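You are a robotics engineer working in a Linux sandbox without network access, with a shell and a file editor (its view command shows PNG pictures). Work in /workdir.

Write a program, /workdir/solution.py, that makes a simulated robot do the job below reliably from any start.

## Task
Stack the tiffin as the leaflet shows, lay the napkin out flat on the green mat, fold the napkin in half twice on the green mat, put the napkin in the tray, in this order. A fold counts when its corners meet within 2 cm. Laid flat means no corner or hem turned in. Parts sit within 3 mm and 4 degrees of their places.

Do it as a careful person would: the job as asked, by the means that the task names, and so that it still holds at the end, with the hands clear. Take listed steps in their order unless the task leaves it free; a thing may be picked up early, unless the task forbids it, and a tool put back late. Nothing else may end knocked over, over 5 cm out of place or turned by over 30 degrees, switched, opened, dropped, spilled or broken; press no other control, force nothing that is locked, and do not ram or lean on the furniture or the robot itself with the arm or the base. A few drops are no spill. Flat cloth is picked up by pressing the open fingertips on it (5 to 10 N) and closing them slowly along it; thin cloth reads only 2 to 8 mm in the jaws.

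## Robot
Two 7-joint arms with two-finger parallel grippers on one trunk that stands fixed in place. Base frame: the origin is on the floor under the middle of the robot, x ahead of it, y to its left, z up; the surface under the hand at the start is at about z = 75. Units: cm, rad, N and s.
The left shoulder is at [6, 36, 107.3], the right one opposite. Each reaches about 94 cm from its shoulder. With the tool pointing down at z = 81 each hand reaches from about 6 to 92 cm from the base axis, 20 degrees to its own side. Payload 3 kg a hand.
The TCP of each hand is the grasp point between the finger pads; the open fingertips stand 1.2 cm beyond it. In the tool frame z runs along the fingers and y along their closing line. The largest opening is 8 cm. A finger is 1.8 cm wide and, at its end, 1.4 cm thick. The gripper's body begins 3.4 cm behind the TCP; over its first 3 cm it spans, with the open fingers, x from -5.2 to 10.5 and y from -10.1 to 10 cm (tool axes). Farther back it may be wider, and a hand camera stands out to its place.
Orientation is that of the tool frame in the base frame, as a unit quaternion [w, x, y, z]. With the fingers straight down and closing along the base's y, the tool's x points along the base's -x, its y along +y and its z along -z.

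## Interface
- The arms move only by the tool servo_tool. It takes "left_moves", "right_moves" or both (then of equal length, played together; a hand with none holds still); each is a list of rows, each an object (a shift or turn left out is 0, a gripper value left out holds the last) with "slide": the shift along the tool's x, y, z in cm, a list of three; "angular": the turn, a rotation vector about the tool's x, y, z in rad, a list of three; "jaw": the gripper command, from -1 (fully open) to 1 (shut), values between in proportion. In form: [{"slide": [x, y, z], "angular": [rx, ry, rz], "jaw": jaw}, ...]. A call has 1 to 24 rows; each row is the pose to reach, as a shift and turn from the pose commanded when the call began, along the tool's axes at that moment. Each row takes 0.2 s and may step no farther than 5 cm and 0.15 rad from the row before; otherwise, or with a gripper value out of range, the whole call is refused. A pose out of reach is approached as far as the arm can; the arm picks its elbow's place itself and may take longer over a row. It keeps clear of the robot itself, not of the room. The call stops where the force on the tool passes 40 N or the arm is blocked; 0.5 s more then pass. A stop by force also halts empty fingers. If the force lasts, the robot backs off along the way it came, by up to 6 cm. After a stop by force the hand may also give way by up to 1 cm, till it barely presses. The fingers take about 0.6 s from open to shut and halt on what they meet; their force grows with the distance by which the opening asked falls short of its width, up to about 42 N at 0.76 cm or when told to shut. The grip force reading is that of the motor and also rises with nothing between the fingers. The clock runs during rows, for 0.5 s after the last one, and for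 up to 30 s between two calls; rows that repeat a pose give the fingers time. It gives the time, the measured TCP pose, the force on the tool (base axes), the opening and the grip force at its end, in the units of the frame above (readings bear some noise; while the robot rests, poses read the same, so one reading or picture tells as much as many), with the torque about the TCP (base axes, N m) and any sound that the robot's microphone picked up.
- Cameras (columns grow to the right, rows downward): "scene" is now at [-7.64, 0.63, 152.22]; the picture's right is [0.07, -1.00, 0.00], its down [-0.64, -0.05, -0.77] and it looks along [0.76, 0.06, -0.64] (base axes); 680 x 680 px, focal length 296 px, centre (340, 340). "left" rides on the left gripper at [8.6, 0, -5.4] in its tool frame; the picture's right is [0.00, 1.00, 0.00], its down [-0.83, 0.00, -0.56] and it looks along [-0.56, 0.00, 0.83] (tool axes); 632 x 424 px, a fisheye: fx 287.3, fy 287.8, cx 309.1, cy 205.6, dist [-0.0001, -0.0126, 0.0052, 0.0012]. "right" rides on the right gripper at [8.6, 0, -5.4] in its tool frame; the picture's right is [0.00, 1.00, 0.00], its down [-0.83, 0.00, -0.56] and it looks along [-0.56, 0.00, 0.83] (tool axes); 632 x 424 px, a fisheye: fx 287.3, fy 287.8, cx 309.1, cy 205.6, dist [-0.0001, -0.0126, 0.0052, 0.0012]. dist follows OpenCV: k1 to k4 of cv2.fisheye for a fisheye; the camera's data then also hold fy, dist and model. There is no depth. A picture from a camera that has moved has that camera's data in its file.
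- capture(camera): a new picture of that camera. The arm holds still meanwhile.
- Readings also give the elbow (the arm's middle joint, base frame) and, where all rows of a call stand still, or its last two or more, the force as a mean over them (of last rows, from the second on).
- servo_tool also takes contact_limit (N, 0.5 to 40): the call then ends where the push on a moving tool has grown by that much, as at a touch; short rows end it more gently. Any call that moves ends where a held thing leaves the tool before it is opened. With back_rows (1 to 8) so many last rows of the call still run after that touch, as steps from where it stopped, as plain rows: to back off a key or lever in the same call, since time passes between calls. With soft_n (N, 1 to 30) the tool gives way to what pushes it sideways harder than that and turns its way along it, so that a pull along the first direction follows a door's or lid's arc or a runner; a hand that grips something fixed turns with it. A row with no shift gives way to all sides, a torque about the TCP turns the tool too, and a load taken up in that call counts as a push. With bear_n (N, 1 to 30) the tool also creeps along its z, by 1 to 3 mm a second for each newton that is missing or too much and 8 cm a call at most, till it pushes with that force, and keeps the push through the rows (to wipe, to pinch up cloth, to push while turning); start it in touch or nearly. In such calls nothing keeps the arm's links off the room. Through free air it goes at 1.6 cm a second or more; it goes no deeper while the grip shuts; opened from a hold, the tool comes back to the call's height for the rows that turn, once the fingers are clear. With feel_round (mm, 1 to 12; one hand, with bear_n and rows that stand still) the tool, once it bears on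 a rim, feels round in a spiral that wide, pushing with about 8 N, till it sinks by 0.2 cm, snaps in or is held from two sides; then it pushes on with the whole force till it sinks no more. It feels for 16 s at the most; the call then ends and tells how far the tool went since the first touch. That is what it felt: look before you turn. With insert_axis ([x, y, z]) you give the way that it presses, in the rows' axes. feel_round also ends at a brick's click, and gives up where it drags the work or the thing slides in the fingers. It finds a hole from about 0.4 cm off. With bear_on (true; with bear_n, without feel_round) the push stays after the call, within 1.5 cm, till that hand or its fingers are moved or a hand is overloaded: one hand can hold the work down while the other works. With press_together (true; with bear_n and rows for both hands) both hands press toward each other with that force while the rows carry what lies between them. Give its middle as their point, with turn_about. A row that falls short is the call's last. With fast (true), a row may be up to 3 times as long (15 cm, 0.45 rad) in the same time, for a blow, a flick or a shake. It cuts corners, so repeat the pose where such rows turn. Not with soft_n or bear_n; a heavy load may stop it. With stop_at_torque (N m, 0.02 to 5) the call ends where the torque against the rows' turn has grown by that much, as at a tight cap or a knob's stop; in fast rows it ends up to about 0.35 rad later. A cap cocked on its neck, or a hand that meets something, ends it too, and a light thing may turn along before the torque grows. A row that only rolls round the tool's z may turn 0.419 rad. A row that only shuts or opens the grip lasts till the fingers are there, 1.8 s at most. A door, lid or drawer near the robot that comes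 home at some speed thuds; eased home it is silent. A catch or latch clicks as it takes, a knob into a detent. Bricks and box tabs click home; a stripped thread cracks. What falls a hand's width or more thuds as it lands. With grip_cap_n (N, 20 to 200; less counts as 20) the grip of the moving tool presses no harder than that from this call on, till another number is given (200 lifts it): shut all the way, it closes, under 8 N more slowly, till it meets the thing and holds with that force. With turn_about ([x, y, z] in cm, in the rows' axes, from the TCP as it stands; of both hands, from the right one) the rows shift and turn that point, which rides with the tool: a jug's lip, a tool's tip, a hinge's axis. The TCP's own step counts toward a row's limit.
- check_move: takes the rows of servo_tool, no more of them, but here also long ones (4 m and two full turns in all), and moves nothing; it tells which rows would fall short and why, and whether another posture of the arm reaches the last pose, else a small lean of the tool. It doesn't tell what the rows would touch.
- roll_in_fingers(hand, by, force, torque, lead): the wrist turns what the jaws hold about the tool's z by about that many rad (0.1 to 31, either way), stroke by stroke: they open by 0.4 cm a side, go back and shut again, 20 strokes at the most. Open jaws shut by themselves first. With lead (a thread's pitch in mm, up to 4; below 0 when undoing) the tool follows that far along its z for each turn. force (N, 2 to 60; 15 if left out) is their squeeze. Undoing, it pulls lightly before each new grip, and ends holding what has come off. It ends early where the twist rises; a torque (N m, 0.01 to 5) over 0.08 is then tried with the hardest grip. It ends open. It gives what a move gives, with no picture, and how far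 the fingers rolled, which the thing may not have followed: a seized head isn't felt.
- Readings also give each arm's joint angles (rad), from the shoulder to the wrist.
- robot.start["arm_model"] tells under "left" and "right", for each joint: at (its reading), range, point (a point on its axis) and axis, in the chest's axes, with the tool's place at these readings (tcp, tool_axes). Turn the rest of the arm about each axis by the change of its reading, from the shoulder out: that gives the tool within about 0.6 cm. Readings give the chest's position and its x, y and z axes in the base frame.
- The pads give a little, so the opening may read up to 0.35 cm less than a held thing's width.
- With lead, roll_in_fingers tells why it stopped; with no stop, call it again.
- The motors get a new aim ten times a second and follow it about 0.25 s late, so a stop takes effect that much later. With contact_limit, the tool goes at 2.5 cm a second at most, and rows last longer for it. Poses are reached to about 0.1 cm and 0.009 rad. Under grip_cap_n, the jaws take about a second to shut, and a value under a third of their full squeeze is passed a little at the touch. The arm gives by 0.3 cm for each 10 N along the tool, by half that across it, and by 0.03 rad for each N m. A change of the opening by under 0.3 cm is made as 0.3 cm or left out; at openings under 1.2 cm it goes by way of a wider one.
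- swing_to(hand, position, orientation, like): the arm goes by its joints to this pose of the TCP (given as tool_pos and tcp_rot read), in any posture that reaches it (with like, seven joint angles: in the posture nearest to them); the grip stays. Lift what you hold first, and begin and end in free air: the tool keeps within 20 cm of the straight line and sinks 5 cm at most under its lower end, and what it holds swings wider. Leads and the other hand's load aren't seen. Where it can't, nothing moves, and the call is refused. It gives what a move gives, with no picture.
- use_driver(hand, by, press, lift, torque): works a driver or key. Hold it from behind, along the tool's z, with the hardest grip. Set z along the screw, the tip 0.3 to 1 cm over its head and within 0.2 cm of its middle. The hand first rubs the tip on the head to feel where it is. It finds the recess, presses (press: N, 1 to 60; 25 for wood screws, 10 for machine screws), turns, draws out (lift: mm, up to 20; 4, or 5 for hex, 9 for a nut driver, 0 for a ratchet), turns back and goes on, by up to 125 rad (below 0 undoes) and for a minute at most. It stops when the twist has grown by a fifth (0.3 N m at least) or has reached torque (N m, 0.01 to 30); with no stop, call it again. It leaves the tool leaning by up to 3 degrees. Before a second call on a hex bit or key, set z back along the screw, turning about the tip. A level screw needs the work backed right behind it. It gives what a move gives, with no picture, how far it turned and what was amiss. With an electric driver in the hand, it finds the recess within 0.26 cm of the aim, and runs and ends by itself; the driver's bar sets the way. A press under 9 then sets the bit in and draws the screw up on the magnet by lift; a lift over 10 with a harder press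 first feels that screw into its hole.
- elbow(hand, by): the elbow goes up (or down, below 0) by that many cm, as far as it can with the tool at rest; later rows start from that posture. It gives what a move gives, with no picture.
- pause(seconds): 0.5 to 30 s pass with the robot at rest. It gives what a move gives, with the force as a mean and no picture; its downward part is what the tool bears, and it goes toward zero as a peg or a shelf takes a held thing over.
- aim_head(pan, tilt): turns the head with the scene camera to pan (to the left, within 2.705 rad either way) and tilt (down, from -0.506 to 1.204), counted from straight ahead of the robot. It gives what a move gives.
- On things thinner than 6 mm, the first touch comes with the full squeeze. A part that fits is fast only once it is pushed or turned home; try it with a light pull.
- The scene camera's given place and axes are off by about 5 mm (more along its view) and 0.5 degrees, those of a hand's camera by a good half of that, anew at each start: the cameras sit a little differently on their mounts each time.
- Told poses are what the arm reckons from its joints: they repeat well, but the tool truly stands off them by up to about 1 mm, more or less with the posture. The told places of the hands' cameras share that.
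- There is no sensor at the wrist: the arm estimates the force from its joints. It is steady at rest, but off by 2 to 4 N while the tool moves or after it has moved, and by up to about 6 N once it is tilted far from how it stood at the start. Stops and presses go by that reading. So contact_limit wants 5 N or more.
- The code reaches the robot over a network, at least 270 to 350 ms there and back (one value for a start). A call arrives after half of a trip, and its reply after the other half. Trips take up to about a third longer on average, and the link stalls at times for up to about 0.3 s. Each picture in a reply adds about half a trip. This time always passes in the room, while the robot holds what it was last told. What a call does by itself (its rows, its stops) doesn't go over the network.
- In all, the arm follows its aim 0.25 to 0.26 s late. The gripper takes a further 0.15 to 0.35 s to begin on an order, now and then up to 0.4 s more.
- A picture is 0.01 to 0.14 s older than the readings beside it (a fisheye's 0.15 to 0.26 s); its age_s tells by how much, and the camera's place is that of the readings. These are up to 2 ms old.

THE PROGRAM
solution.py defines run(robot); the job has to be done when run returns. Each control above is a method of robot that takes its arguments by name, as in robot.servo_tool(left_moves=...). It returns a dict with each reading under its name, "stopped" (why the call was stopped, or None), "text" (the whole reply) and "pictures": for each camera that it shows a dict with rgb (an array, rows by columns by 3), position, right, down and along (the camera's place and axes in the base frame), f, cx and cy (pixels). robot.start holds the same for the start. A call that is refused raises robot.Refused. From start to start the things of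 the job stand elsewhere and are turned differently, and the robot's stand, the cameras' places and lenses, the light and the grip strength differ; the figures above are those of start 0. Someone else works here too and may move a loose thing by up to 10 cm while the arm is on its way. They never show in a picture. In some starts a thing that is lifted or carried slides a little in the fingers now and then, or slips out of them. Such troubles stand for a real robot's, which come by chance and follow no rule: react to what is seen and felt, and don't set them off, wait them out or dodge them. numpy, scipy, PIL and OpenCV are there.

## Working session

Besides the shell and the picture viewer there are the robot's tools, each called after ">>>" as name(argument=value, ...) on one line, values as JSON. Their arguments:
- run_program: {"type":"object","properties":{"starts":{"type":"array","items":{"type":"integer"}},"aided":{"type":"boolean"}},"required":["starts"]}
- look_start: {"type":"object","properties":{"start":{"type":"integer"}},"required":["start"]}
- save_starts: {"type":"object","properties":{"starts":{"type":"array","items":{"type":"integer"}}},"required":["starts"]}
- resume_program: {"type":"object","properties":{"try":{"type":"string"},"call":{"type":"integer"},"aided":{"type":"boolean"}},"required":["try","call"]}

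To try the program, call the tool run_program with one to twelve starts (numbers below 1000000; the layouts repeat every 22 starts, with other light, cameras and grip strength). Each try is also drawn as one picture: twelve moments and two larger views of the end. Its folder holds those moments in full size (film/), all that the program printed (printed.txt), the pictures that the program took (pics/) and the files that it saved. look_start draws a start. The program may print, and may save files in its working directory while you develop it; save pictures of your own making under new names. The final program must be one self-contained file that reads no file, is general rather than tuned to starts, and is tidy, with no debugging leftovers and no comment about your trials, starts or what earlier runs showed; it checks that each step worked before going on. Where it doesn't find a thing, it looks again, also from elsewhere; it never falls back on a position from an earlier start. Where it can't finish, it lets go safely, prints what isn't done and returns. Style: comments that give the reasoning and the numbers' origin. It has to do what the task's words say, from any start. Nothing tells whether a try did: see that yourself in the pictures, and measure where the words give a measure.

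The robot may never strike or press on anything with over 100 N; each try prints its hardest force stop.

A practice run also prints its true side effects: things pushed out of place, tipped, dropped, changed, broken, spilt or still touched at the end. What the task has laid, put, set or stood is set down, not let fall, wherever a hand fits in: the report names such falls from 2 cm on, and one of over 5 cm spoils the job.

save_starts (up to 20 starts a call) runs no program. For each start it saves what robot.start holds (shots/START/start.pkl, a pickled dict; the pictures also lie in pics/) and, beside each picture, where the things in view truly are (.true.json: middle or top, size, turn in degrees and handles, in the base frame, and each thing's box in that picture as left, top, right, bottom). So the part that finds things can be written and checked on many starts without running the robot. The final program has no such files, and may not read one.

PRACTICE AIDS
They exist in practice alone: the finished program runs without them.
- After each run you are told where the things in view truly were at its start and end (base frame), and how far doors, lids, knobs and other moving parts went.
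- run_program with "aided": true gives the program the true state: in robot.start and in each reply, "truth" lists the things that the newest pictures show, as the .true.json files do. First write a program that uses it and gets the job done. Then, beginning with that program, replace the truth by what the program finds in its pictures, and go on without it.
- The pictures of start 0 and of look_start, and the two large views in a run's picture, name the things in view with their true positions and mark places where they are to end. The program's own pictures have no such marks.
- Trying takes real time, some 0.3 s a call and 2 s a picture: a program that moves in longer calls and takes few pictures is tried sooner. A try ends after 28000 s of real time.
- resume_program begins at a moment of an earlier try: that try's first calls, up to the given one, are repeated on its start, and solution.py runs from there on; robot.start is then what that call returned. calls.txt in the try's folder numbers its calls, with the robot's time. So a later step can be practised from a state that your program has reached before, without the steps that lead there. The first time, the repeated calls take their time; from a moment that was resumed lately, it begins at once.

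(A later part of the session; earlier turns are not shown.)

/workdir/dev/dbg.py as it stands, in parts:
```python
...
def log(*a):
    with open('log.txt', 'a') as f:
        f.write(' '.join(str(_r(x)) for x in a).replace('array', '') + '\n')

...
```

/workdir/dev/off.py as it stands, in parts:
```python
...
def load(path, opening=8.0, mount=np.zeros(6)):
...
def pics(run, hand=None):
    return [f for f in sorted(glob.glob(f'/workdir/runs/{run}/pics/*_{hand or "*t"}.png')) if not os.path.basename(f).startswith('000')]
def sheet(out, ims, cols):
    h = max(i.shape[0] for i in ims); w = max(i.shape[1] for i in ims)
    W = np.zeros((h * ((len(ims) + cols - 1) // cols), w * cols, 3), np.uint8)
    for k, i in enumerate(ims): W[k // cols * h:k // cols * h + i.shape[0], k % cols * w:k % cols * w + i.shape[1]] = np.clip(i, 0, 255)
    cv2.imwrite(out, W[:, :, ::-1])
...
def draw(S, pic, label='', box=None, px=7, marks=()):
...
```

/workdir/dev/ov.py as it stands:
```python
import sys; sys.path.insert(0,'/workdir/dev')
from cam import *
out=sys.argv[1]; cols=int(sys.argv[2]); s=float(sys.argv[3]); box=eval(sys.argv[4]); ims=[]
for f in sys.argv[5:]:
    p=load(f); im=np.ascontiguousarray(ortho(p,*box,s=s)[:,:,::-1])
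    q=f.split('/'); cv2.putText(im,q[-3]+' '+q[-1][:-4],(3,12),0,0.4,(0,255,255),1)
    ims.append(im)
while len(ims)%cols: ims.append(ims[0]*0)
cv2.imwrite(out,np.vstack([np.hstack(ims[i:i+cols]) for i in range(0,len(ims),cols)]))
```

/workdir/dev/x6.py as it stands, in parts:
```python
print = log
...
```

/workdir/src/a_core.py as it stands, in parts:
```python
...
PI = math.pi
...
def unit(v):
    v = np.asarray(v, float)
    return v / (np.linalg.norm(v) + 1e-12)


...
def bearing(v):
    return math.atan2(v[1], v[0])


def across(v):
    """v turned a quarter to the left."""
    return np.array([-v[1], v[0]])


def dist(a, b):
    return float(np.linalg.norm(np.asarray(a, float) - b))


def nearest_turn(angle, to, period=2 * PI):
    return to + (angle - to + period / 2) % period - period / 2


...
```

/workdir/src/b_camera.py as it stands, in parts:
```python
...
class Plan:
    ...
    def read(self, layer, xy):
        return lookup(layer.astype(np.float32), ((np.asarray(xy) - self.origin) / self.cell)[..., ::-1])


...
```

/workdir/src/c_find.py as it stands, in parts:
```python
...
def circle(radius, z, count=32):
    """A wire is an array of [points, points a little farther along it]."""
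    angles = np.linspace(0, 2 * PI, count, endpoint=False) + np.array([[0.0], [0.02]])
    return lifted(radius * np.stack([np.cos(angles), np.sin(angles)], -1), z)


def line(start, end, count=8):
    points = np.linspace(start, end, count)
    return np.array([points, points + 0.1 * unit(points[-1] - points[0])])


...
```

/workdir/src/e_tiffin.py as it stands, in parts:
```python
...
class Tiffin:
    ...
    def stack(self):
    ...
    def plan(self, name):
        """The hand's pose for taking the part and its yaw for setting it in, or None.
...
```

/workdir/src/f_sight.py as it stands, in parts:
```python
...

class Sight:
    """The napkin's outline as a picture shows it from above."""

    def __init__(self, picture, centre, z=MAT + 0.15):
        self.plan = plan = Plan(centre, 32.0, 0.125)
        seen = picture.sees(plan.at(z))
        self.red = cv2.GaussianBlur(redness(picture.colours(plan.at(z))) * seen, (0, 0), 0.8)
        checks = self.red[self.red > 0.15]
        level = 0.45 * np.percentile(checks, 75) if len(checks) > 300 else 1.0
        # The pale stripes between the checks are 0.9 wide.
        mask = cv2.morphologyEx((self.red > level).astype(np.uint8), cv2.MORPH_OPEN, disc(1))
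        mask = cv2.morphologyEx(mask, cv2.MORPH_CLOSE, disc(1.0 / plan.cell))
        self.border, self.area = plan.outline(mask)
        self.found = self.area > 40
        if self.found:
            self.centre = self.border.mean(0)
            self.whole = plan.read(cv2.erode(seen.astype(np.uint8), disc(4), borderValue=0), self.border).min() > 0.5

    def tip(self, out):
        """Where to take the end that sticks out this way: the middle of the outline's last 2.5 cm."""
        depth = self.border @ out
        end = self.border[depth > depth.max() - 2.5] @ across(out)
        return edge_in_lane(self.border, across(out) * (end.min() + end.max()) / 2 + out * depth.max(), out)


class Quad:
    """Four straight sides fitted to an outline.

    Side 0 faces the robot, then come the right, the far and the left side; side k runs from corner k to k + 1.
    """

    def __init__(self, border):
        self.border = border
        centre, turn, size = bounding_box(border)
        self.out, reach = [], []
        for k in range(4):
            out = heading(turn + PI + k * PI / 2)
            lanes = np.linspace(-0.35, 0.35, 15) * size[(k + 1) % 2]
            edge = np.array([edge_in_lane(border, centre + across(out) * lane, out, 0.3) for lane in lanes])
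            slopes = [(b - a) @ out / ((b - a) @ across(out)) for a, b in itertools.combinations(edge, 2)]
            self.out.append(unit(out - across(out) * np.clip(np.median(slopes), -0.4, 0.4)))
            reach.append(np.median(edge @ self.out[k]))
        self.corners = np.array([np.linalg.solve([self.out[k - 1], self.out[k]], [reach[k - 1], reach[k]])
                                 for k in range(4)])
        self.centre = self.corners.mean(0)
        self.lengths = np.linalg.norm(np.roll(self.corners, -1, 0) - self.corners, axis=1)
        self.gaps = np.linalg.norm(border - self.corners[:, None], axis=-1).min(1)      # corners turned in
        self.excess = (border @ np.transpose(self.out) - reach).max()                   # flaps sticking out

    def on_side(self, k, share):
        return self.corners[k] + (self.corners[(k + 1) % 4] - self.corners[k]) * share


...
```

```bash
cd /workdir && cat src/b_camera.py | sed -n 1,130p; ls runs/047_start2 runs/047_start2/pics
```

```text
# ---------------------------------------------------------------- cameras

CAMERA = np.array([8.6, 0.0, -5.4])     # a hand's camera in its tool frame
CAMERA_TILT = math.atan2(0.56, 0.83)    # it looks this far across the fingers


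def stretch(hand, p):
    """Distance from shoulder to wrist, which is 71.9 for a straight arm.

    By the arm model the wrist lies 21 cm behind the TCP and 8.8 cm off the tool's axis.
    """
    fingers = tool_axes(p)[:, 2]
    d = p[:3] - 21.0 * fingers - SHOULDER[hand]
    along = d @ fingers
    return math.hypot(along, math.sqrt(max(d @ d - along ** 2, 0.0)) - 8.8)


def azimuth(hand, xy):
    return bearing(np.asarray(xy)[:2] - SHOULDER[hand][:2])


def view_pose(hand, target, height, turn=0.0, back=0.0):
    """A pose with the camera `height` over the table and `back` short of the target, or as near as it gets.

    The fingers hide what lies over 15 degrees ahead of the camera's axis, so it aims 10 degrees beyond.
    """
    yaw = azimuth(hand, target) + turn
    for back in np.arange(back, 45.0):
        p = pose((0, 0), 0, yaw, heading(yaw) * (math.atan2(back, height) + 0.17 - CAMERA_TILT))
        p[:3] = np.r_[target[:2] - back * heading(yaw), TABLE + height] - tool_axes(p) @ CAMERA
        if stretch(hand, p) < 69.5:
            break
    return p


class Plan:
    """A grid over a part of the table: rows run along x, columns along y."""

    def __init__(self, centre, half, cell):
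        self.cell = cell
        self.origin = np.asarray(centre, float)[:2] - half
        x, y = (np.arange(0, 2 * h + cell, cell) for h in np.broadcast_to(half, 2))
        self.xy = self.origin + np.stack(np.meshgrid(x, y, indexing='ij'), -1)

    def at(self, z):
        return lifted(self.xy, z)

    def outline(self, mask):
        """The border of the largest patch in a mask, anticlockwise, and its area."""
        borders = cv2.findContours(mask.astype(np.uint8), cv2.RETR_EXTERNAL, cv2.CHAIN_APPROX_NONE)[0]
        if not borders:
            return np.zeros((0, 2)), 0.0
        border = max(borders, key=cv2.contourArea)
        return self.origin + border[:, 0, ::-1] * self.cell, cv2.contourArea(border) * self.cell ** 2

    def read(self, layer, xy):
        return lookup(layer.astype(np.float32), ((np.asarray(xy) - self.origin) / self.cell)[..., ::-1])


def lifted(xy, z):
    xy = np.asarray(xy, float)
    return np.concatenate([xy, np.broadcast_to(z, xy.shape[:-1])[..., None]], -1)


def lookup(image, uv):
    """The image between its pixels; 0 outside it."""
    flat = np.asarray(uv, np.float32).reshape(-1, 2)
    # OpenCV takes maps of under 32768 rows only.
    rows = np.vstack([flat, np.zeros((-len(flat) % 256, 2), np.float32)]).reshape(-1, 256, 2)
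    values = cv2.remap(image, rows, None, cv2.INTER_LINEAR).reshape(-1, *image.shape[2:])
    return values[:len(flat)].reshape(np.shape(uv)[:-1] + image.shape[2:])


def box_points(x, y, z, count=(3, 3, 3)):
    return np.array(list(itertools.product(*(np.linspace(*span, n) for span, n in zip((x, y, z), count)))))


def finger_boxes(opening):
    """Points of the two fingertips and of the knuckles behind them, in the tool frame."""
    y = opening / 2
    return [box_points(*box) * [1, side, 1] for side in (1, -1)
            for box in (((-1, 1), (y, y + 1.6), (-1.2, 1.3)), ((-1.3, 1.3), (y, y + 3.6), (-3.4, -0.9)))]


class Picture:
    """A picture from a hand's camera; `mount` is that camera's shift and turn from its told place."""

    def __init__(self, data, hand_pose, opening, mount):
        self.data, self.hand_pose = data, hand_pose
        self.rgb = np.asarray(data['rgb'], np.float32)
        self.tensors = {}
        self.set_mount(mount)
        # Usable: inside the lens's circle, and neither behind the fingers nor behind the gripper's body.
        self.free = cv2.circle(np.zeros(self.rgb.shape[:2], np.float32), (int(data['cx']), int(data['cy'])),
                               int(1.03 * data['f']), 1, -1)
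        body = [box_points((-3, 3), (y, y + 2), (-7, -3.4)) for y in range(-10, 10, 2)]
        for part in finger_boxes(opening) + body:
            self.hide(hand_pose[:3] + part @ tool_axes(hand_pose).T)

    def hide(self, points):
        """Marks what lies behind the body with these corners as unseen, with a margin of 6 pixels."""
        hull = cv2.convexHull(self.project(points).astype(np.int32))
        cv2.fillConvexPoly(self.free, hull, 0)
        cv2.polylines(self.free, [hull], True, 0, 12)

    def set_mount(self, mount):
        told = np.array([self.data[k] for k in ('right', 'down', 'along')], float).T
        self.position = self.data['position'] + told @ mount[:3]
        self.axes = told @ Rotation.from_rotvec(mount[3:]).as_matrix()

    def project(self, points):
        local = (points - self.position) @ self.axes
        radius = np.hypot(local[..., 0], local[..., 1]) + 1e-9
        angle = np.arctan2(radius, local[..., 2])
        bent = angle * (1 + sum(k * angle ** (2 * i + 2) for i, k in enumerate(self.data['dist'])))
        return (local[..., :2] * (bent / radius)[..., None] * [self.data['f'], self.data['fy']]
                + [self.data['cx'], self.data['cy']])

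    def on_level(self, uv, z):
        """Where the rays through these pixels meet the height z."""
        flat = (uv - [self.data['cx'], self.data['cy']]) / [self.data['f'], self.data['fy']]
        bent = angle = np.linalg.norm(flat, axis=-1, keepdims=True) + 1e-9
        for _ in range(5):
            angle = bent / (1 + sum(k * angle ** (2 * i + 2) for i, k in enumerate(self.data['dist'])))
        rays = np.concatenate([flat * np.sin(angle) / bent, np.cos(angle)], -1) @ self.axes.T
        return self.position[:2] + rays[..., :2] * (z - self.position[2]) / rays[..., 2:]

    def colours(self, points):
runs/047_start2:
calls.txt
film
film.png
log.txt
pics
printed.txt
solution.py

runs/047_start2/pics:
000_left.json
000_left.png
000_right.json
000_right.png
000_scene.json
000_scene.png
004_left.json
004_left.png
006_left.json
006_left.png
009_left.json
009_left.png
011_left.json
011_left.png
014_left.json
014_left.png
018_right.json
018_right.png
021_right.json
021_right.png
023_right.json
023_right.png
026_right.json
026_right.png
030_right.json
030_right.png
033_right.json
033_right.png
047_left.json
047_left.png
062_right.json
062_right.png
080_right.json
080_right.png
083_right.json
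083_right.png
095_left.json
095_left.png
109_right.json
109_right.png
111_right.json
111_right.png
123_left.json
123_left.png
140_right.json
140_right.png
142_right.json
142_right.png
155_left.json
155_left.png
```

```bash
cd /workdir && rm -f v/a.png && python3 dev/mont.py v/a.png 3 0.8 runs/047_start2/pics/033_right.png runs/047_start2/pics/047_left.png runs/047_start2/pics/062_right.png $(ls runs/047_start7/pics/*t.png | sed -n 14,15p) $(ls runs/047_start19/pics/*t.png | sed -n 14,14p); cat dev/mont.py dev/cam.py | head -60
```

```text
import sys
from PIL import Image, ImageDraw
out=sys.argv[1]; cols=int(sys.argv[2]); sc=float(sys.argv[3]); fs=sys.argv[4:]
ims=[]
for f in fs:
    im=Image.open(f).convert('RGB')
    if f.endswith(('left.png','right.png')): im=im.rotate(180)
    im=im.resize((int(im.width*sc),int(im.height*sc)),Image.LANCZOS)
    ImageDraw.Draw(im).text((3,3),'/'.join(f.split('/')[-3:]),fill=(255,255,0))
    ims.append(im)
w=max(i.width for i in ims);h=max(i.height for i in ims)
W=Image.new('RGB',(w*cols,h*((len(ims)+cols-1)//cols)))
for k,i in enumerate(ims): W.paste(i,((k%cols)*w,(k//cols)*h))
W.save(out)
import numpy as np, json, cv2
def load(path):
    path=path.replace('.png','')
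    d=json.load(open(path+'.json'))
    for k in ('position','right','down','along'): d[k]=np.array(d[k],float)
    d['rgb']=cv2.imread(path+'.png')[:,:,::-1].copy()
    return d
def project(pic,P):
    P=np.asarray(P,float)
    d=P-pic['position']
    x,y,z=d@pic['right'],d@pic['down'],d@pic['along']
    if pic.get('model')=='fisheye':
        r=np.hypot(x,y)+1e-9; t=np.arctan2(r,z); k=pic['dist']; t2=t*t
        s=t*(1+t2*(k[0]+t2*(k[1]+t2*(k[2]+t2*k[3]))))/r
        return np.stack([pic['cx']+pic['f']*x*s,pic['cy']+pic['fy']*y*s],-1)
    return np.stack([pic['cx']+pic['f']*x/z,pic['cy']+pic['f']*y/z],-1)
def rays(pic,uv):
    uv=np.asarray(uv,float)
    x=(uv[...,0]-pic['cx'])/pic['f']; y=(uv[...,1]-pic['cy'])/pic.get('fy',pic['f'])
    if pic.get('model')=='fisheye':
        rd=np.hypot(x,y)+1e-9; t=rd.copy(); k=pic['dist']
        for _ in range(6):
            t2=t*t; t=rd/(1+t2*(k[0]+t2*(k[1]+t2*(k[2]+t2*k[3]))))
        x,y,z=x*np.sin(t)/rd,y*np.sin(t)/rd,np.cos(t)
    else: z=np.ones_like(x)
    d=x[...,None]*pic['right']+y[...,None]*pic['down']+z[...,None]*pic['along']
    return d/np.linalg.norm(d,axis=-1,keepdims=True)
def on_plane(pic,uv,z):
    d=rays(pic,uv); return pic['position']+d*((z-pic['position'][2])/d[...,2])[...,None]
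def tri(obs):
    A=np.zeros((3,3));b=np.zeros(3)
    for pic,uv in obs:
        d=rays(pic,np.array([uv],float))[0]; M=np.eye(3)-np.outer(d,d); A+=M; b+=M@pic['position']
    return np.linalg.solve(A,b)

def ortho(pic,x0,x1,y0,y1,z=75.2,s=10):
    """top view: up = +x, left = +y"""
    X,Y=np.meshgrid(np.arange(x1,x0,-1/s),np.arange(y1,y0,-1/s),indexing='ij')
    uv=project(pic,np.stack([X,Y,np.full_like(X,z)],-1)).astype(np.float32)
    return cv2.remap(pic['rgb'],uv[...,0],uv[...,1],cv2.INTER_CUBIC)
```

View /workdir/v/a.png

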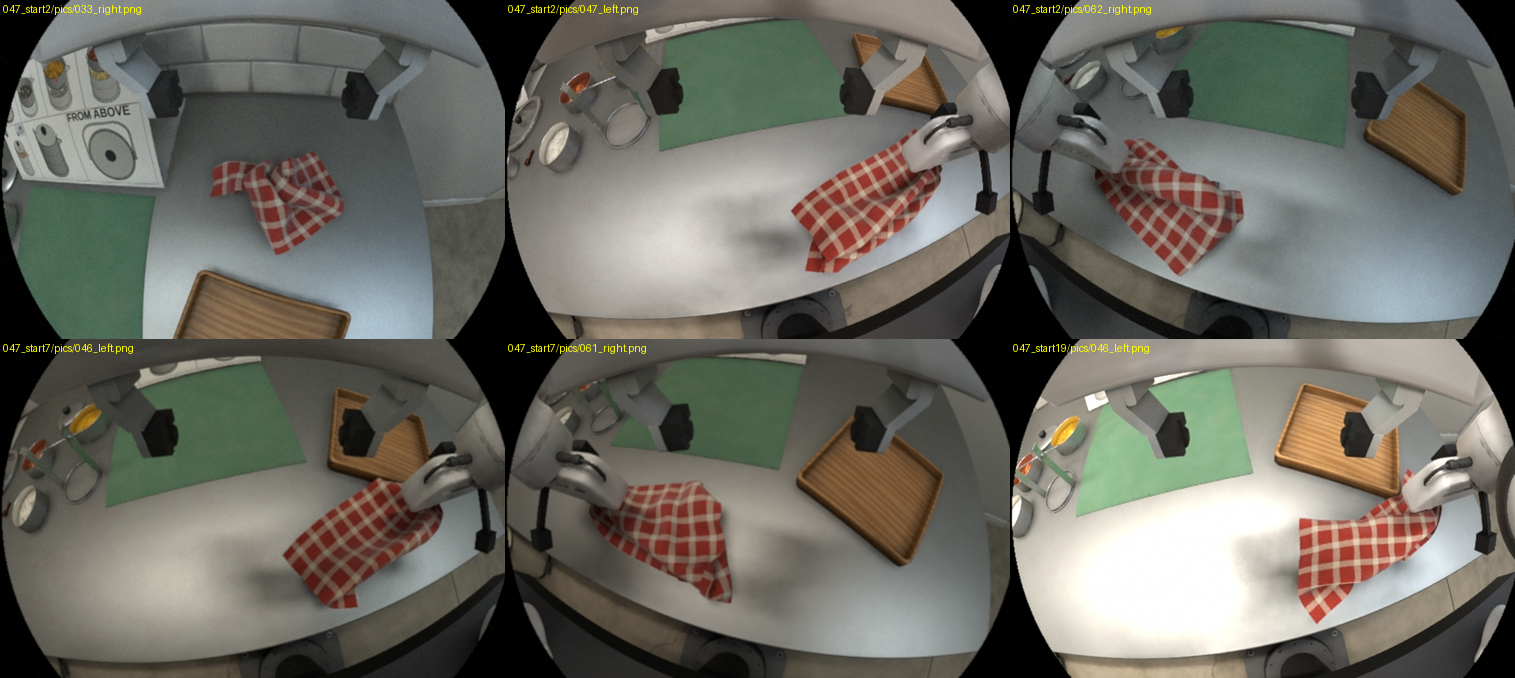

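```bash
cd /workdir && ls -d runs/00[5-9]* runs/01[0-4]*; ls runs/008_start2/pics/*t.png; cut -c1-200 runs/008_start2/log.txt 2>/dev/null | head -20; rm -f v/a.png; python3 dev/mont.py v/a.png 3 0.8 $(ls runs/008_start2/pics/*t.png | tail -9)
```

```text
runs/005_start0
runs/006_start0
runs/006_start2
runs/006_start3
runs/007_start0
runs/007_start10
runs/007_start2
runs/007_start4
runs/007_start7
runs/007_start8
runs/008_start0
runs/008_start10
runs/008_start2
runs/008_start7
runs/009_start2
runs/010_start2
runs/011_start2
runs/012_start2
runs/013_start2
runs/014_start2
runs/008_start2/pics/000_left.png
runs/008_start2/pics/000_right.png
runs/008_start2/pics/002_right.png
runs/008_start2/pics/015_left.png
runs/008_start2/pics/020_left.png
runs/008_start2/pics/029_right.png
runs/008_start2/pics/047_right.png
   NAP  [[83.0, -24.0, 75.3], [88.5, -30.8, 75.1], [91.6, -40.3, 75.1], [76.8, -33.1, 75.1]] open 0.26 top 80.7 sides [ 8.7 10.  16.5 11. ]
pinched right t 11.1 pos [78.15, -38.3, 76.31] F [-0.8, 0.2, 5.9] w 0.2 gf 42.0 stop 
   NAP hang [[58.4, 2.4, 89.3], [61.5, 13.9, 86.2], [70.1, 14.7, 102.0], [65.1, 6.5, 113.4]] open 0.14 top 116.0 sides [12.3 18.  14.9 25.3]
hang 29.799999999999997 1
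   NAP trail [[56.5, 1.0, 75.3], [60.5, 9.6, 76.7], [55.3, -1.7, 76.2], [46.9, -11.4, 81.2]] open 0.29 top 83.1 sides [ 9.6 12.4 13.8 16.8]
pinched left t 35.9 pos [60.17, 9.17, 76.54] F [0.0, -0.7, 5.3] w 0.17 gf 37.4 stop 
   NAP tip [[56.6, 1.0, 75.3], [60.1, 9.2, 77.6], [55.3, -1.4, 75.8], [46.9, -11.4, 81.2]] open 0.3 top 83.1 sides [ 9.2 11.8 14.1 16.8]
stretched left t 40.2 pos [64.14, 14.46, 103.84] F [-0.3, -0.8, -1.3] w 0.17 gf 37.2 stop 
stretched right t 40.2 pos [64.12, -11.73, 103.72] F [0.7, 0.3, -1.3] w 0.2 gf 42.4 stop 
   NAP two [[61.0, 3.0, 81.7], [64.1, 14.4, 104.8], [72.3, -5.2, 89.7], [62.3, -15.7, 100.3]] open 0.35 top 104.8 sides [25.9 26.1 18.  26.4]
   NAP triangle [[53.2, 6.0, 75.3], [37.0, 19.6, 78.4], [53.8, 0.4, 75.3], [34.6, -12.5, 75.1]] open 0.5 top 78.4 sides [21.4 25.7 23.1 26.2]
corner 0 [53.2  6.  75.3] [0.99621546 0.08691813] 1.6578242687063416
pinched right t 62.3 pos [52.57, 6.05, 76.58] F [-1.7, 2.9, 4.5] w 0.0 gf 32.7 stop 
stretched left t 66.3 pos [55.96, 13.47, 107.82] F [0.5, 0.0, -1.7] w 0.17 gf 36.7 stop 
stretched right t 66.3 pos [56.03, -10.44, 107.88] F [-0.1, 1.3, -0.7] w 0.0 gf 32.3 stop 
   NAP open [[51.7, 12.3, 83.2], [56.0, 13.4, 108.9], [60.9, 22.6, 84.4], [56.8, 6.7, 75.3]] open 0.17 top 108.9 sides [26.1 26.6 18.8 10.9]
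   NAP flat [[68.6, 10.1, 75.3], [50.9, 13.3, 76.6], [72.8, 16.0, 77.6], [71.0, 10.0, 75.3]] open 0.55 top 80.4 sides [18.  22.1  6.7  2.4]
```

View /workdir/v/a.png

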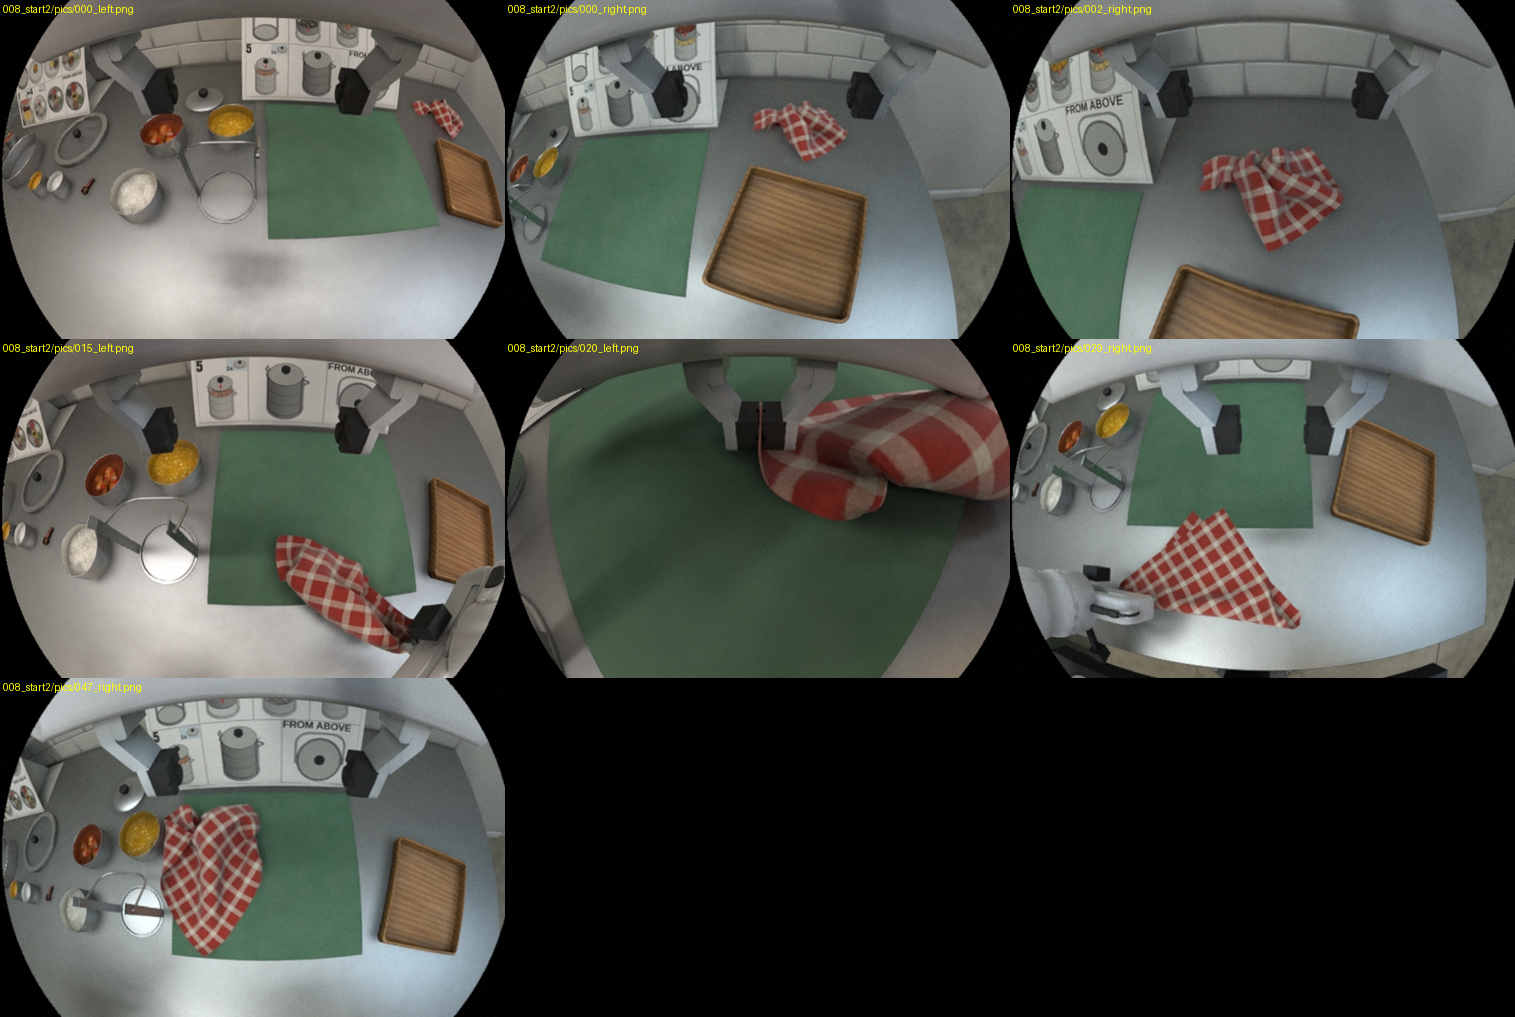

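```bash
cd /workdir && ls runs/029_start2/pics/*t.png | tail -4; rm -f v/a.png; python3 dev/ov.py v/a.png 2 18 "(46,86,-18,22)" $(ls runs/029_start2/pics/*t.png | tail -1) runs/008_start2/pics/047_right.png; ls runs/047_start2/pics/*.true.json 2>/dev/null | head -3; cat dev/off.py | head -50
```

```text
runs/029_start2/pics/142_right.png
runs/029_start2/pics/144_right.png
runs/029_start2/pics/146_right.png
runs/029_start2/pics/150_right.png
"""offline helpers: load the program's parts and saved pictures"""
import glob, json, sys, os
_src = ''.join(open(f).read() for f in sorted(glob.glob('/workdir/src/*.py')))
exec(compile(_src, 'src', 'exec'))
np.set_printoptions(suppress=True, linewidth=200, precision=2)
def load(path, opening=8.0, mount=np.zeros(6)):
    path = path.replace('.png', '')
    d = json.load(open(path + '.json'))
    for k in ('position', 'right', 'down', 'along', 'dist'): d[k] = np.array(d[k], float)
    d['rgb'] = cv2.imread(path + '.png')[:, :, ::-1].copy()
    C = np.array([d['right'], d['down'], d['along']]).T
    c, s = math.cos(CAMERA_TILT), math.sin(CAMERA_TILT)
    L = np.array([[0, 1, 0], [-c, 0, -s], [-s, 0, c]]).T
    R = C @ L.T
    q = Rotation.from_matrix(R).as_quat()
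    p = pose_from(d['position'] - R @ CAMERA, [q[3], *q[:3]], 0)
    P = Picture(d, p, opening, mount); P.path = path
    return P
def things(start):
    o = {}
    for f in ('scene', 'left', 'right'):
        for t in json.load(open(f'/workdir/shots/{start % 22}/pics/000_{f}.true.json'))['things']:
            o[t['name']] = np.array(t.get('centre', t.get('top')), float)
    return o
def pics(run, hand=None):
    return [f for f in sorted(glob.glob(f'/workdir/runs/{run}/pics/*_{hand or "*t"}.png')) if not os.path.basename(f).startswith('000')]
def sheet(out, ims, cols):
    h = max(i.shape[0] for i in ims); w = max(i.shape[1] for i in ims)
    W = np.zeros((h * ((len(ims) + cols - 1) // cols), w * cols, 3), np.uint8)
    for k, i in enumerate(ims): W[k // cols * h:k // cols * h + i.shape[0], k % cols * w:k % cols * w + i.shape[1]] = np.clip(i, 0, 255)
    cv2.imwrite(out, W[:, :, ::-1])
import re
def cal(run):
    L=[load(f) for f in pics(run,'left')[:5]]; R=[load(f) for f in pics(run,'right')[:4]]
    return calibrate({'left':L[1:],'right':R},rough_mat(L[0]))
def truths(run):
    """picture path -> {name: (centre, tilt)} from the log"""
    lines=[l for l in open(f'/workdir/runs/{run}/log.txt') if l.startswith('  pic')]
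    return {f:{m[0].strip():(np.array(eval(m[1])),float(m[2])) for m in re.findall(r'([a-z ]+) (\[[^\]]*\]) (\d+)\|',l[6:])} for f,l in zip(pics(run),lines)}
def draw(S, pic, label='', box=None, px=7, marks=()):
    c = S.centre if box is None else np.array(box[:2]); h = 23 if box is None else box[2]
    pl = Plan(c, h, 1 / px); im = np.ascontiguousarray(np.clip(pic.colours(pl.at(MAT + .15)) * 1.15, 0, 255)[::-1, ::-1]).astype(np.uint8); n = im.shape[0] - 1
    uv = lambda p: (int(round(n - (p[1] - pl.origin[1]) * px)), int(round(n - (p[0] - pl.origin[0]) * px)))
    for s in getattr(S, 'sides', []):
        cv2.line(im, uv(s.start + s.out * .5), uv(s.end + s.out * .5), (0, 255, 255) if s.hem > 0.4 else (255, 255, 0) if s.hem > 0.1 else (0, 0, 255), 1)
        if s.length > 9: cv2.putText(im, '%.0f' % s.length, uv((s.start + s.end) / 2 + s.out * 2), 0, 0.35, (255, 255, 255), 1)
    for m in marks: cv2.circle(im, uv(m), 3, (255, 0, 255), -1)
    cv2.putText(im, '%s A%.0f %s' % (label, S.area, '' if getattr(S, 'whole', 0) else 'cut'), (3, 12), 0, 0.4, (255, 255, 0), 1)
    return im
```

View /workdir/v/a.png

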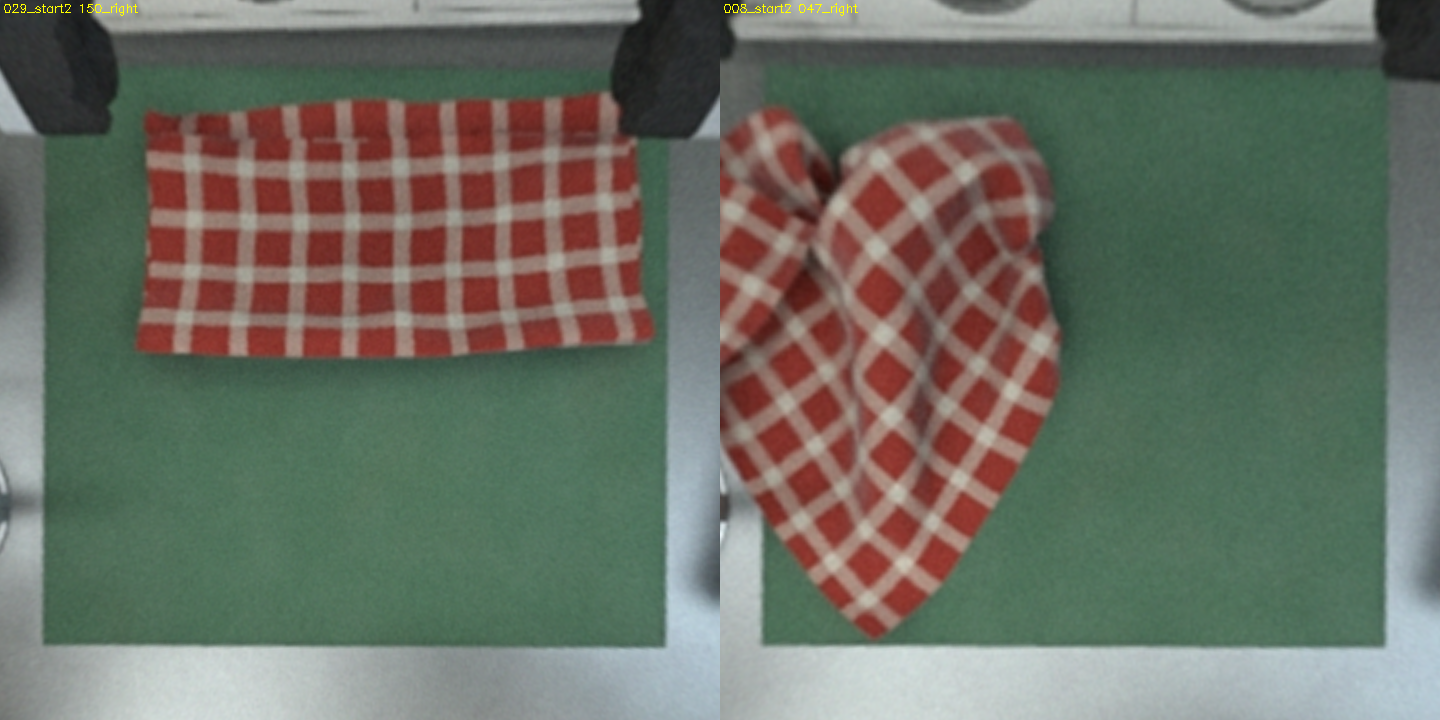

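```bash
cd /workdir && grep -n "NAP\|open" runs/029_start2/log.txt | cut -c1-200 | head -8; ls runs/029_start2/pics/*t.png | tail -14; grep -c . runs/029_start2/calls.txt; cat > /tmp/t.py <<'E'
import sys; sys.path.insert(0,'/workdir/dev')
from off import *
fs=pics('029_start2')
for f in fs:
    P=load(f); S=Sight(P,(66,2))
    if S.found: print(f[-13:],round(S.area),S.whole)
E
python3 /tmp/t.py
```

```text
3:   NAP laid [[73.5, 14.0, 76.6], [52.7, 14.3, 75.3], [52.0, -12.8, 75.5], [73.3, -12.2, 77.3]] open 0.8 top 79.2 sides [20.8 27.1 21.4 26.2]
4:   NAP opened [[73.4, 13.5, 77.2], [53.7, 13.8, 75.3], [53.9, -13.4, 75.5], [75.7, -12.8, 76.0]] open 0.83 top 78.3 sides [19.8 27.2 21.8 26.4]
5:   NAP swept [[80.0, 13.1, 76.6], [53.7, 13.8, 75.3], [53.9, -13.4, 75.5], [80.9, -12.3, 75.9]] open 0.97 top 76.6 sides [26.3 27.2 27.  25.4]
6:   NAP flat [[80.0, 13.1, 76.6], [53.7, 13.8, 75.3], [53.9, -13.4, 75.5], [80.9, -12.3, 75.9]] open 0.97 top 76.6 sides [26.3 27.2 27.  25.4]
9:   NAP scooped [[79.5, 13.8, 76.6], [58.0, 13.4, 75.3], [58.3, -13.0, 75.8], [80.8, -12.4, 75.9]] open 0.85 top 77.7 sides [21.5 26.4 22.5 26.2]
10:   NAP turned [[79.5, 13.8, 76.6], [74.0, 12.9, 76.5], [75.1, -12.3, 76.9], [80.8, -12.4, 75.9]] open 0.52 top 78.2 sides [ 5.6 25.2  5.8 26.2]
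11:   NAP opened [[79.5, 13.8, 76.6], [76.5, 13.1, 78.0], [78.5, -12.2, 76.5], [80.8, -12.4, 75.9]] open 0.52 top 78.0 sides [ 3.4 25.4  2.4 26.2]
12:   NAP swept [[79.6, 13.7, 76.5], [77.5, 13.3, 77.7], [78.7, -12.2, 76.4], [80.8, -12.4, 75.9]] open 0.52 top 77.7 sides [ 2.5 25.6  2.2 26.1]
runs/029_start2/pics/126_right.png
runs/029_start2/pics/128_right.png
runs/029_start2/pics/130_right.png
runs/029_start2/pics/134_right.png
runs/029_start2/pics/140_right.png
runs/029_start2/pics/142_right.png
runs/029_start2/pics/144_right.png
runs/029_start2/pics/146_right.png
runs/029_start2/pics/150_right.png
109
128_right.png 82 False
130_right.png 132 False
134_right.png 695 False
140_right.png 56 False
142_right.png 42 False
144_right.png 119 False
146_right.png 87 False
150_right.png 351 False
```

```bash
cd /workdir && cat > /tmp/t.py <<'E'
import sys; sys.path.insert(0,'/workdir/dev')
from off import *
P=load('runs/029_start2/pics/134_right.png'); S=Sight(P,(66,1))
Q=Quad(S.border); print(Q.corners, Q.lengths)
c=Q.corners
for a,b,off in ((0,1,1),(1,2,1),(3,0,1)):
    t=np.arange(-1,29,0.25); d=unit(c[b]-c[a]); pts=c[a]+d*t[:,None]+across(d)*1.0
    print(a,b,' '.join('%d'%round(v*100) for v in S.plan.read(S.red,pts)))
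    t=np.arange(-1,29,0.25); pts=c[a]+d*t[:,None]+across(d)*2.2
    print(a,b,' '.join('%d'%round(v*100) for v in S.plan.read(S.red,pts)))
sheet('v/a.png',[draw(S,P,px=16,box=(66,1,18))],1)
E
rm -f v/a.png; python3 /tmp/t.py
```

```text
[[ 53.5   13.86]
 [ 53.49 -13.41]
 [ 80.5  -13.16]
 [ 79.69  13.06]] [27.27 27.01 26.23 26.21]
0 1 -24 -24 -23 -23 -13 5 15 17 17 18 17 15 9 2 0 2 8 14 14 14 14 14 12 9 2 -1 -1 2 6 9 8 8 8 8 8 5 0 -2 -2 2 5 5 5 5 5 5 5 2 -2 -3 -2 1 3 4 5 5 5 5 4 0 -3 -3 -2 1 5 6 5 5 5 5 4 1 -2 -3 -2 2 5 5 6 6 6 7 6 1 -2 -2 0 5 7 7 7 7 8 7 6 2 -2 -2 0 4 7 8 8 8 8 7 6 3 0 0 2 7 10 10 4 -10 -23 -26 -21 -9
0 1 -25 -25 -25 -18 4 27 33 34 33 34 34 26 10 4 5 15 29 33 34 34 34 34 31 20 7 4 6 16 31 35 34 34 34 34 32 21 8 5 7 20 32 35 36 35 34 34 31 18 6 4 8 23 33 34 34 34 35 35 30 14 6 4 7 22 34 34 34 35 35 35 30 14 5 5 11 28 35 34 33 34 35 35 28 12 4 5 13 28 34 36 35 35 34 34 27 12 4 5 13 27 33 34 34 35 35 31 21 9 5 8 20 32 34 26 4 -18 -25 -25 -21 -9
1 2 -25 -25 -24 -17 -1 7 7 4 0 -2 -2 1 6 9 9 8 7 7 5 1 -2 -3 -1 4 7 8 8 9 9 9 7 2 -1 -1 1 7 9 9 9 10 10 11 9 4 0 -1 1 7 11 12 11 11 12 12 9 2 -1 -1 1 8 11 10 11 12 13 12 7 2 -1 0 3 8 10 9 8 7 8 8 6 1 -2 -1 3 7 8 8 8 7 7 5 1 -2 0 3 10 15 18 14 1 0 0 0 0 0 0 0 0 0 0 0 0 0 0 0 0 0 0 0 0 0
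1 2 -25 -25 -25 -15 10 29 33 23 9 5 7 18 32 34 35 35 35 35 30 14 5 4 8 23 34 35 34 33 32 33 28 14 6 5 11 25 32 34 34 34 34 33 27 13 5 5 11 26 33 33 33 33 33 32 24 10 4 4 10 25 34 34 33 33 33 31 21 9 5 6 14 28 34 34 35 35 35 33 20 8 5 9 24 33 34 34 35 35 34 25 10 4 6 15 27 29 29 29 29 24 13 5 1 0 0 0 0 0 0 0 0 0 0 0 0 0 0 0 0 0
3 0 -26 -24 -10 13 30 33 32 26 15 9 14 24 31 33 33 34 35 34 28 15 6 4 10 22 32 33 34 34 34 34 28 13 5 4 11 26 33 33 33 35 35 33 21 8 5 7 18 31 35 35 34 35 34 29 14 5 4 7 20 32 34 34 35 36 35 30 16 6 4 8 24 33 34 34 34 35 35 29 13 5 5 12 26 34 35 35 35 35 33 23 10 4 5 12 27 34 35 34 34 34 33 22 8 5 8 23 32 32 20 -6 -22 -25 -24 -25 -25 -25 -25 -25 -26 -26
3 0 -27 -24 -18 -6 3 6 7 7 7 5 4 9 14 13 10 9 10 8 6 0 -3 -2 1 4 5 5 6 5 6 6 4 -1 -2 -2 1 5 6 6 5 6 7 6 2 -2 -3 -2 1 5 6 6 5 5 4 4 0 -3 -3 -2 1 5 5 5 4 4 5 4 1 -2 -3 -1 2 4 5 5 4 5 5 3 -1 -3 -3 0 3 4 5 5 4 4 4 1 -2 -3 -2 0 3 4 4 4 5 5 4 1 -2 -2 0 4 8 10 5 -13 -26 -26 -27 -26 -27 -27 -27 -27 -27 -26
```

View /workdir/v/a.png

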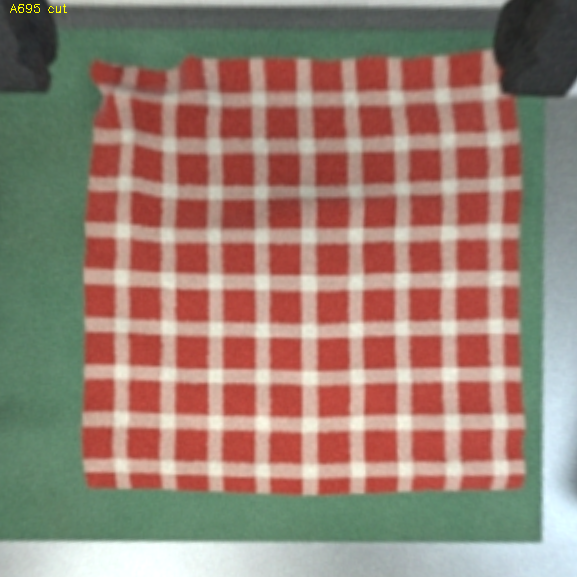

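```bash
cd /workdir && python3 - <<'E'
import re
s=open('src/f_sight.py').read()
old=s[s.index("    def tip(self, out):"):s.index("class Quad:")]
new='''    def tips(self):
        """The points that stick out of the outline, as Tip(place, outward direction, likeness to a true corner)."""
        steps = np.linalg.norm(np.diff(self.border, axis=0), axis=1)
        run = np.r_[0.0, np.cumsum(steps)]
        ring = np.stack([np.interp(np.arange(0, run[-1], 0.2), run, xy) for xy in self.border.T], 1)
        chords = [np.roll(ring, shift, 0) - ring for shift in (-17, 17)]       # 3.4 cm to either side
        bend = np.array([(bearing(behind) - bearing(ahead)) % (2 * PI) for ahead, behind in zip(*chords)])
        tips = []
        for k in np.flatnonzero((bend == ndimage.minimum_filter1d(bend, 21, mode='wrap')) & (bend < 2.4)):
            edges = [np.roll(ring, -k, 0)[way * np.arange(4, 20)] for way in (1, -1)]
            ways = np.array([unit(edge[8:].mean(0) - edge[:8].mean(0)) for edge in edges])
            likeness = 0.0
            if abs(ways[0] @ ways[1]) < 0.6:
                vertex = np.linalg.solve([across(way) for way in ways],
                                         [across(way) @ edge.mean(0) for way, edge in zip(ways, edges)])
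                likeness = self.likeness(vertex, ways) if dist(vertex, ring[k]) < 1.2 else 0.0
            tips.append(Tip(ring[k], -unit(chords[0][k] / np.linalg.norm(chords[0][k]) + unit(chords[1][k])), likeness))
        return tips

    def likeness(self, vertex, ways):
        """How well the checks between two edges match those at a corner (a correlation).

        The stripes are 0.9 wide and 2.92 apart, and the first is centred 1.45 or 2.4 inside a hem.
        A fold's edge seldom runs along the stripes, and more seldom at such a distance.
        """
        steps = np.arange(0.4, 4.6, 0.2)
        patch = self.plan.read(self.red, vertex + steps[:, None, None] * ways[0] + steps[:, None] * ways[1])
        bands = [np.clip(2.5 * np.abs(nearest_turn(steps - first, 0, 2.92)) - 0.6, 0, 1)
                 for first in (1.25, 1.45, 1.65, 2.2, 2.4, 2.6)]
        return max(np.corrcoef(patch.ravel(), np.outer(a, b).ravel())[0, 1] for a in bands for b in bands)


'''
s=s.replace(old,new).replace("class Sight:","Tip = collections.namedtuple('Tip', 'place out likeness')\n\n\nclass Sight:")
open('src/f_sight.py','w').write(s)
E
cat >> dev/off.py <<'E'
def naps(run):
    """picture path -> true corners, from x6-style logs"""
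    out = {}; fs = pics(run)
    for l in open(f'/workdir/runs/{run}/log.txt'):
        m = re.match(r'  pic(\d+) \w t\d+ (.*?) open', l)
        if m and int(m[1]) <= len(fs): out[fs[int(m[1]) - 1]] = np.array([[float(v) for v in p.split(',')] for p in m[2].split()])
    return out
def draw_tips(S, P, C=None, label='', px=7, half=20):
    c = S.centre; im = draw(S, P, label, box=(c[0], c[1], half), px=px); n = im.shape[0] - 1
    uv = lambda p: (int(round(n - (p[1] - c[1] + half) * px)), int(round(n - (p[0] - c[0] + half) * px)))
    for t in S.tips():
        col = (0, 255, 0) if t.likeness > 0.7 else (255, 255, 0)
        cv2.line(im, uv(t.place), uv(t.place + t.out * 1.5), col, 1); cv2.putText(im, '%d' % (t.likeness * 100), uv(t.place + t.out * 2.5 + (-.5, 1)), 0, 0.4, col, 1)
    if C is not None:
        for p in C: cv2.circle(im, uv(p), 3, (0, 255, 255), 1)
    return im
E
cat > /tmp/t.py <<'E'
import sys; sys.path.insert(0,'/workdir/dev')
from off import *
ims=[]; T=[];F=[]
for r in (0,1,2,7,12,19):
    last=None
    for f,C in naps('047_start%d'%r).items():
        if C[:,2].max()>6: continue
        P=load(f); S=Sight(P,C[:,:2].mean(0))
        if not S.found: continue
        for t in S.tips():
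            d=np.linalg.norm(C[:,:2]-t.place,axis=1).min()
            (T if d<1.3 else F).append(round(t.likeness*100))
        if last is None or np.abs(last-C).max()>1.5: ims.append(draw_tips(S,P,C,'%d %s'%(r,f[-13:-9]),px=6))
        last=C
print(sorted(T));print(sorted(F)); print(len(ims))
sheet('v/a.png',ims[:30],6)
E
rm -f v/a.png; python3 /tmp/t.py
```

```text
[0, 0, 0, 0, 0, 0, 0, 0, 0, 0, 0, 0, 0, 0, 22, 29, 35, 36, 40, 40, 40, 41, 42, 43, 44, 44, 44, 46, 47, 49, 49, 50, 50, 50, 52, 52, 53, 53, 54, 54, 54, 56, 56, 57, 57, 57, 59, 60, 61, 62, 64, 64, 67, 70, 71, 73, 75, 76, 76, 77, 77, 78, 78, 79, 79, 79, 79, 80, 81, 83, 83, 84, 84, 84, 87, 89, 89, 89, 89, 90, 90, 91, 94, 97]
[0, 0, 0, 0, 0, 0, 0, 0, 0, 0, 0, 0, 0, 0, 0, 0, 0, 0, 0, 0, 0, 0, 0, 0, 0, 0, 0, 0, 0, 0, 0, 0, 0, 0, 0, 0, 0, 0, 0, 0, 0, 0, 0, 0, 0, 0, 0, 0, 0, 0, 0, 0, 0, 0, 0, 0, 0, 0, 0, 0, 0, 0, 0, 0, 0, 0, 0, 0, 0, 0, 0, 0, 0, 0, 0, 0, 0, 0, 0, 0, 0, 0, 0, 0, 0, 0, 0, 0, 0, 0, 0, 0, 0, 0, 0, 0, 0, 5, 9, 10, 10, 10, 11, 12, 13, 15, 16, 17, 18, 18, 18, 19, 19, 19, 20, 21, 21, 21, 21, 22, 23, 24, 25, 25, 25, 25, 25, 26, 27, 27, 27, 28, 28, 29, 29, 30, 30, 30, 30, 30, 31, 31, 31, 31, 31, 32, 32, 32, 32, 32, 33, 33, 33, 33, 33, 33, 33, 34, 34, 34, 34, 34, 34, 35, 35, 35, 36, 36, 36, 36, 37, 37, 37, 37, 37, 38, 38, 38, 39, 39, 39, 39, 39, 39, 40, 40, 40, 40, 40, 42, 42, 42, 43, 43, 43, 44, 44, 44, 45, 45, 46, 47, 47, 47, 47, 48, 49, 49, 49, 49, 49, 49, 49, 49, 50, 50, 51, 51, 51, 51, 51, 52, 52, 52, 53, 53, 54, 55, 56, 56, 56, 57, 57, 57, 58, 58, 58, 59, 59, 60, 61, 62, 62, 62, 63, 63, 63, 64, 64, 65, 65, 65, 66, 66, 67, 67, 68, 69, 70, 70, 70, 71, 71, 72, 72, 73, 73, 75, 75, 75, 77, 77, 78, 78, 78, 78, 79, 79, 80, 80, 83, 83, 85, 87, 88, 91]
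42
```

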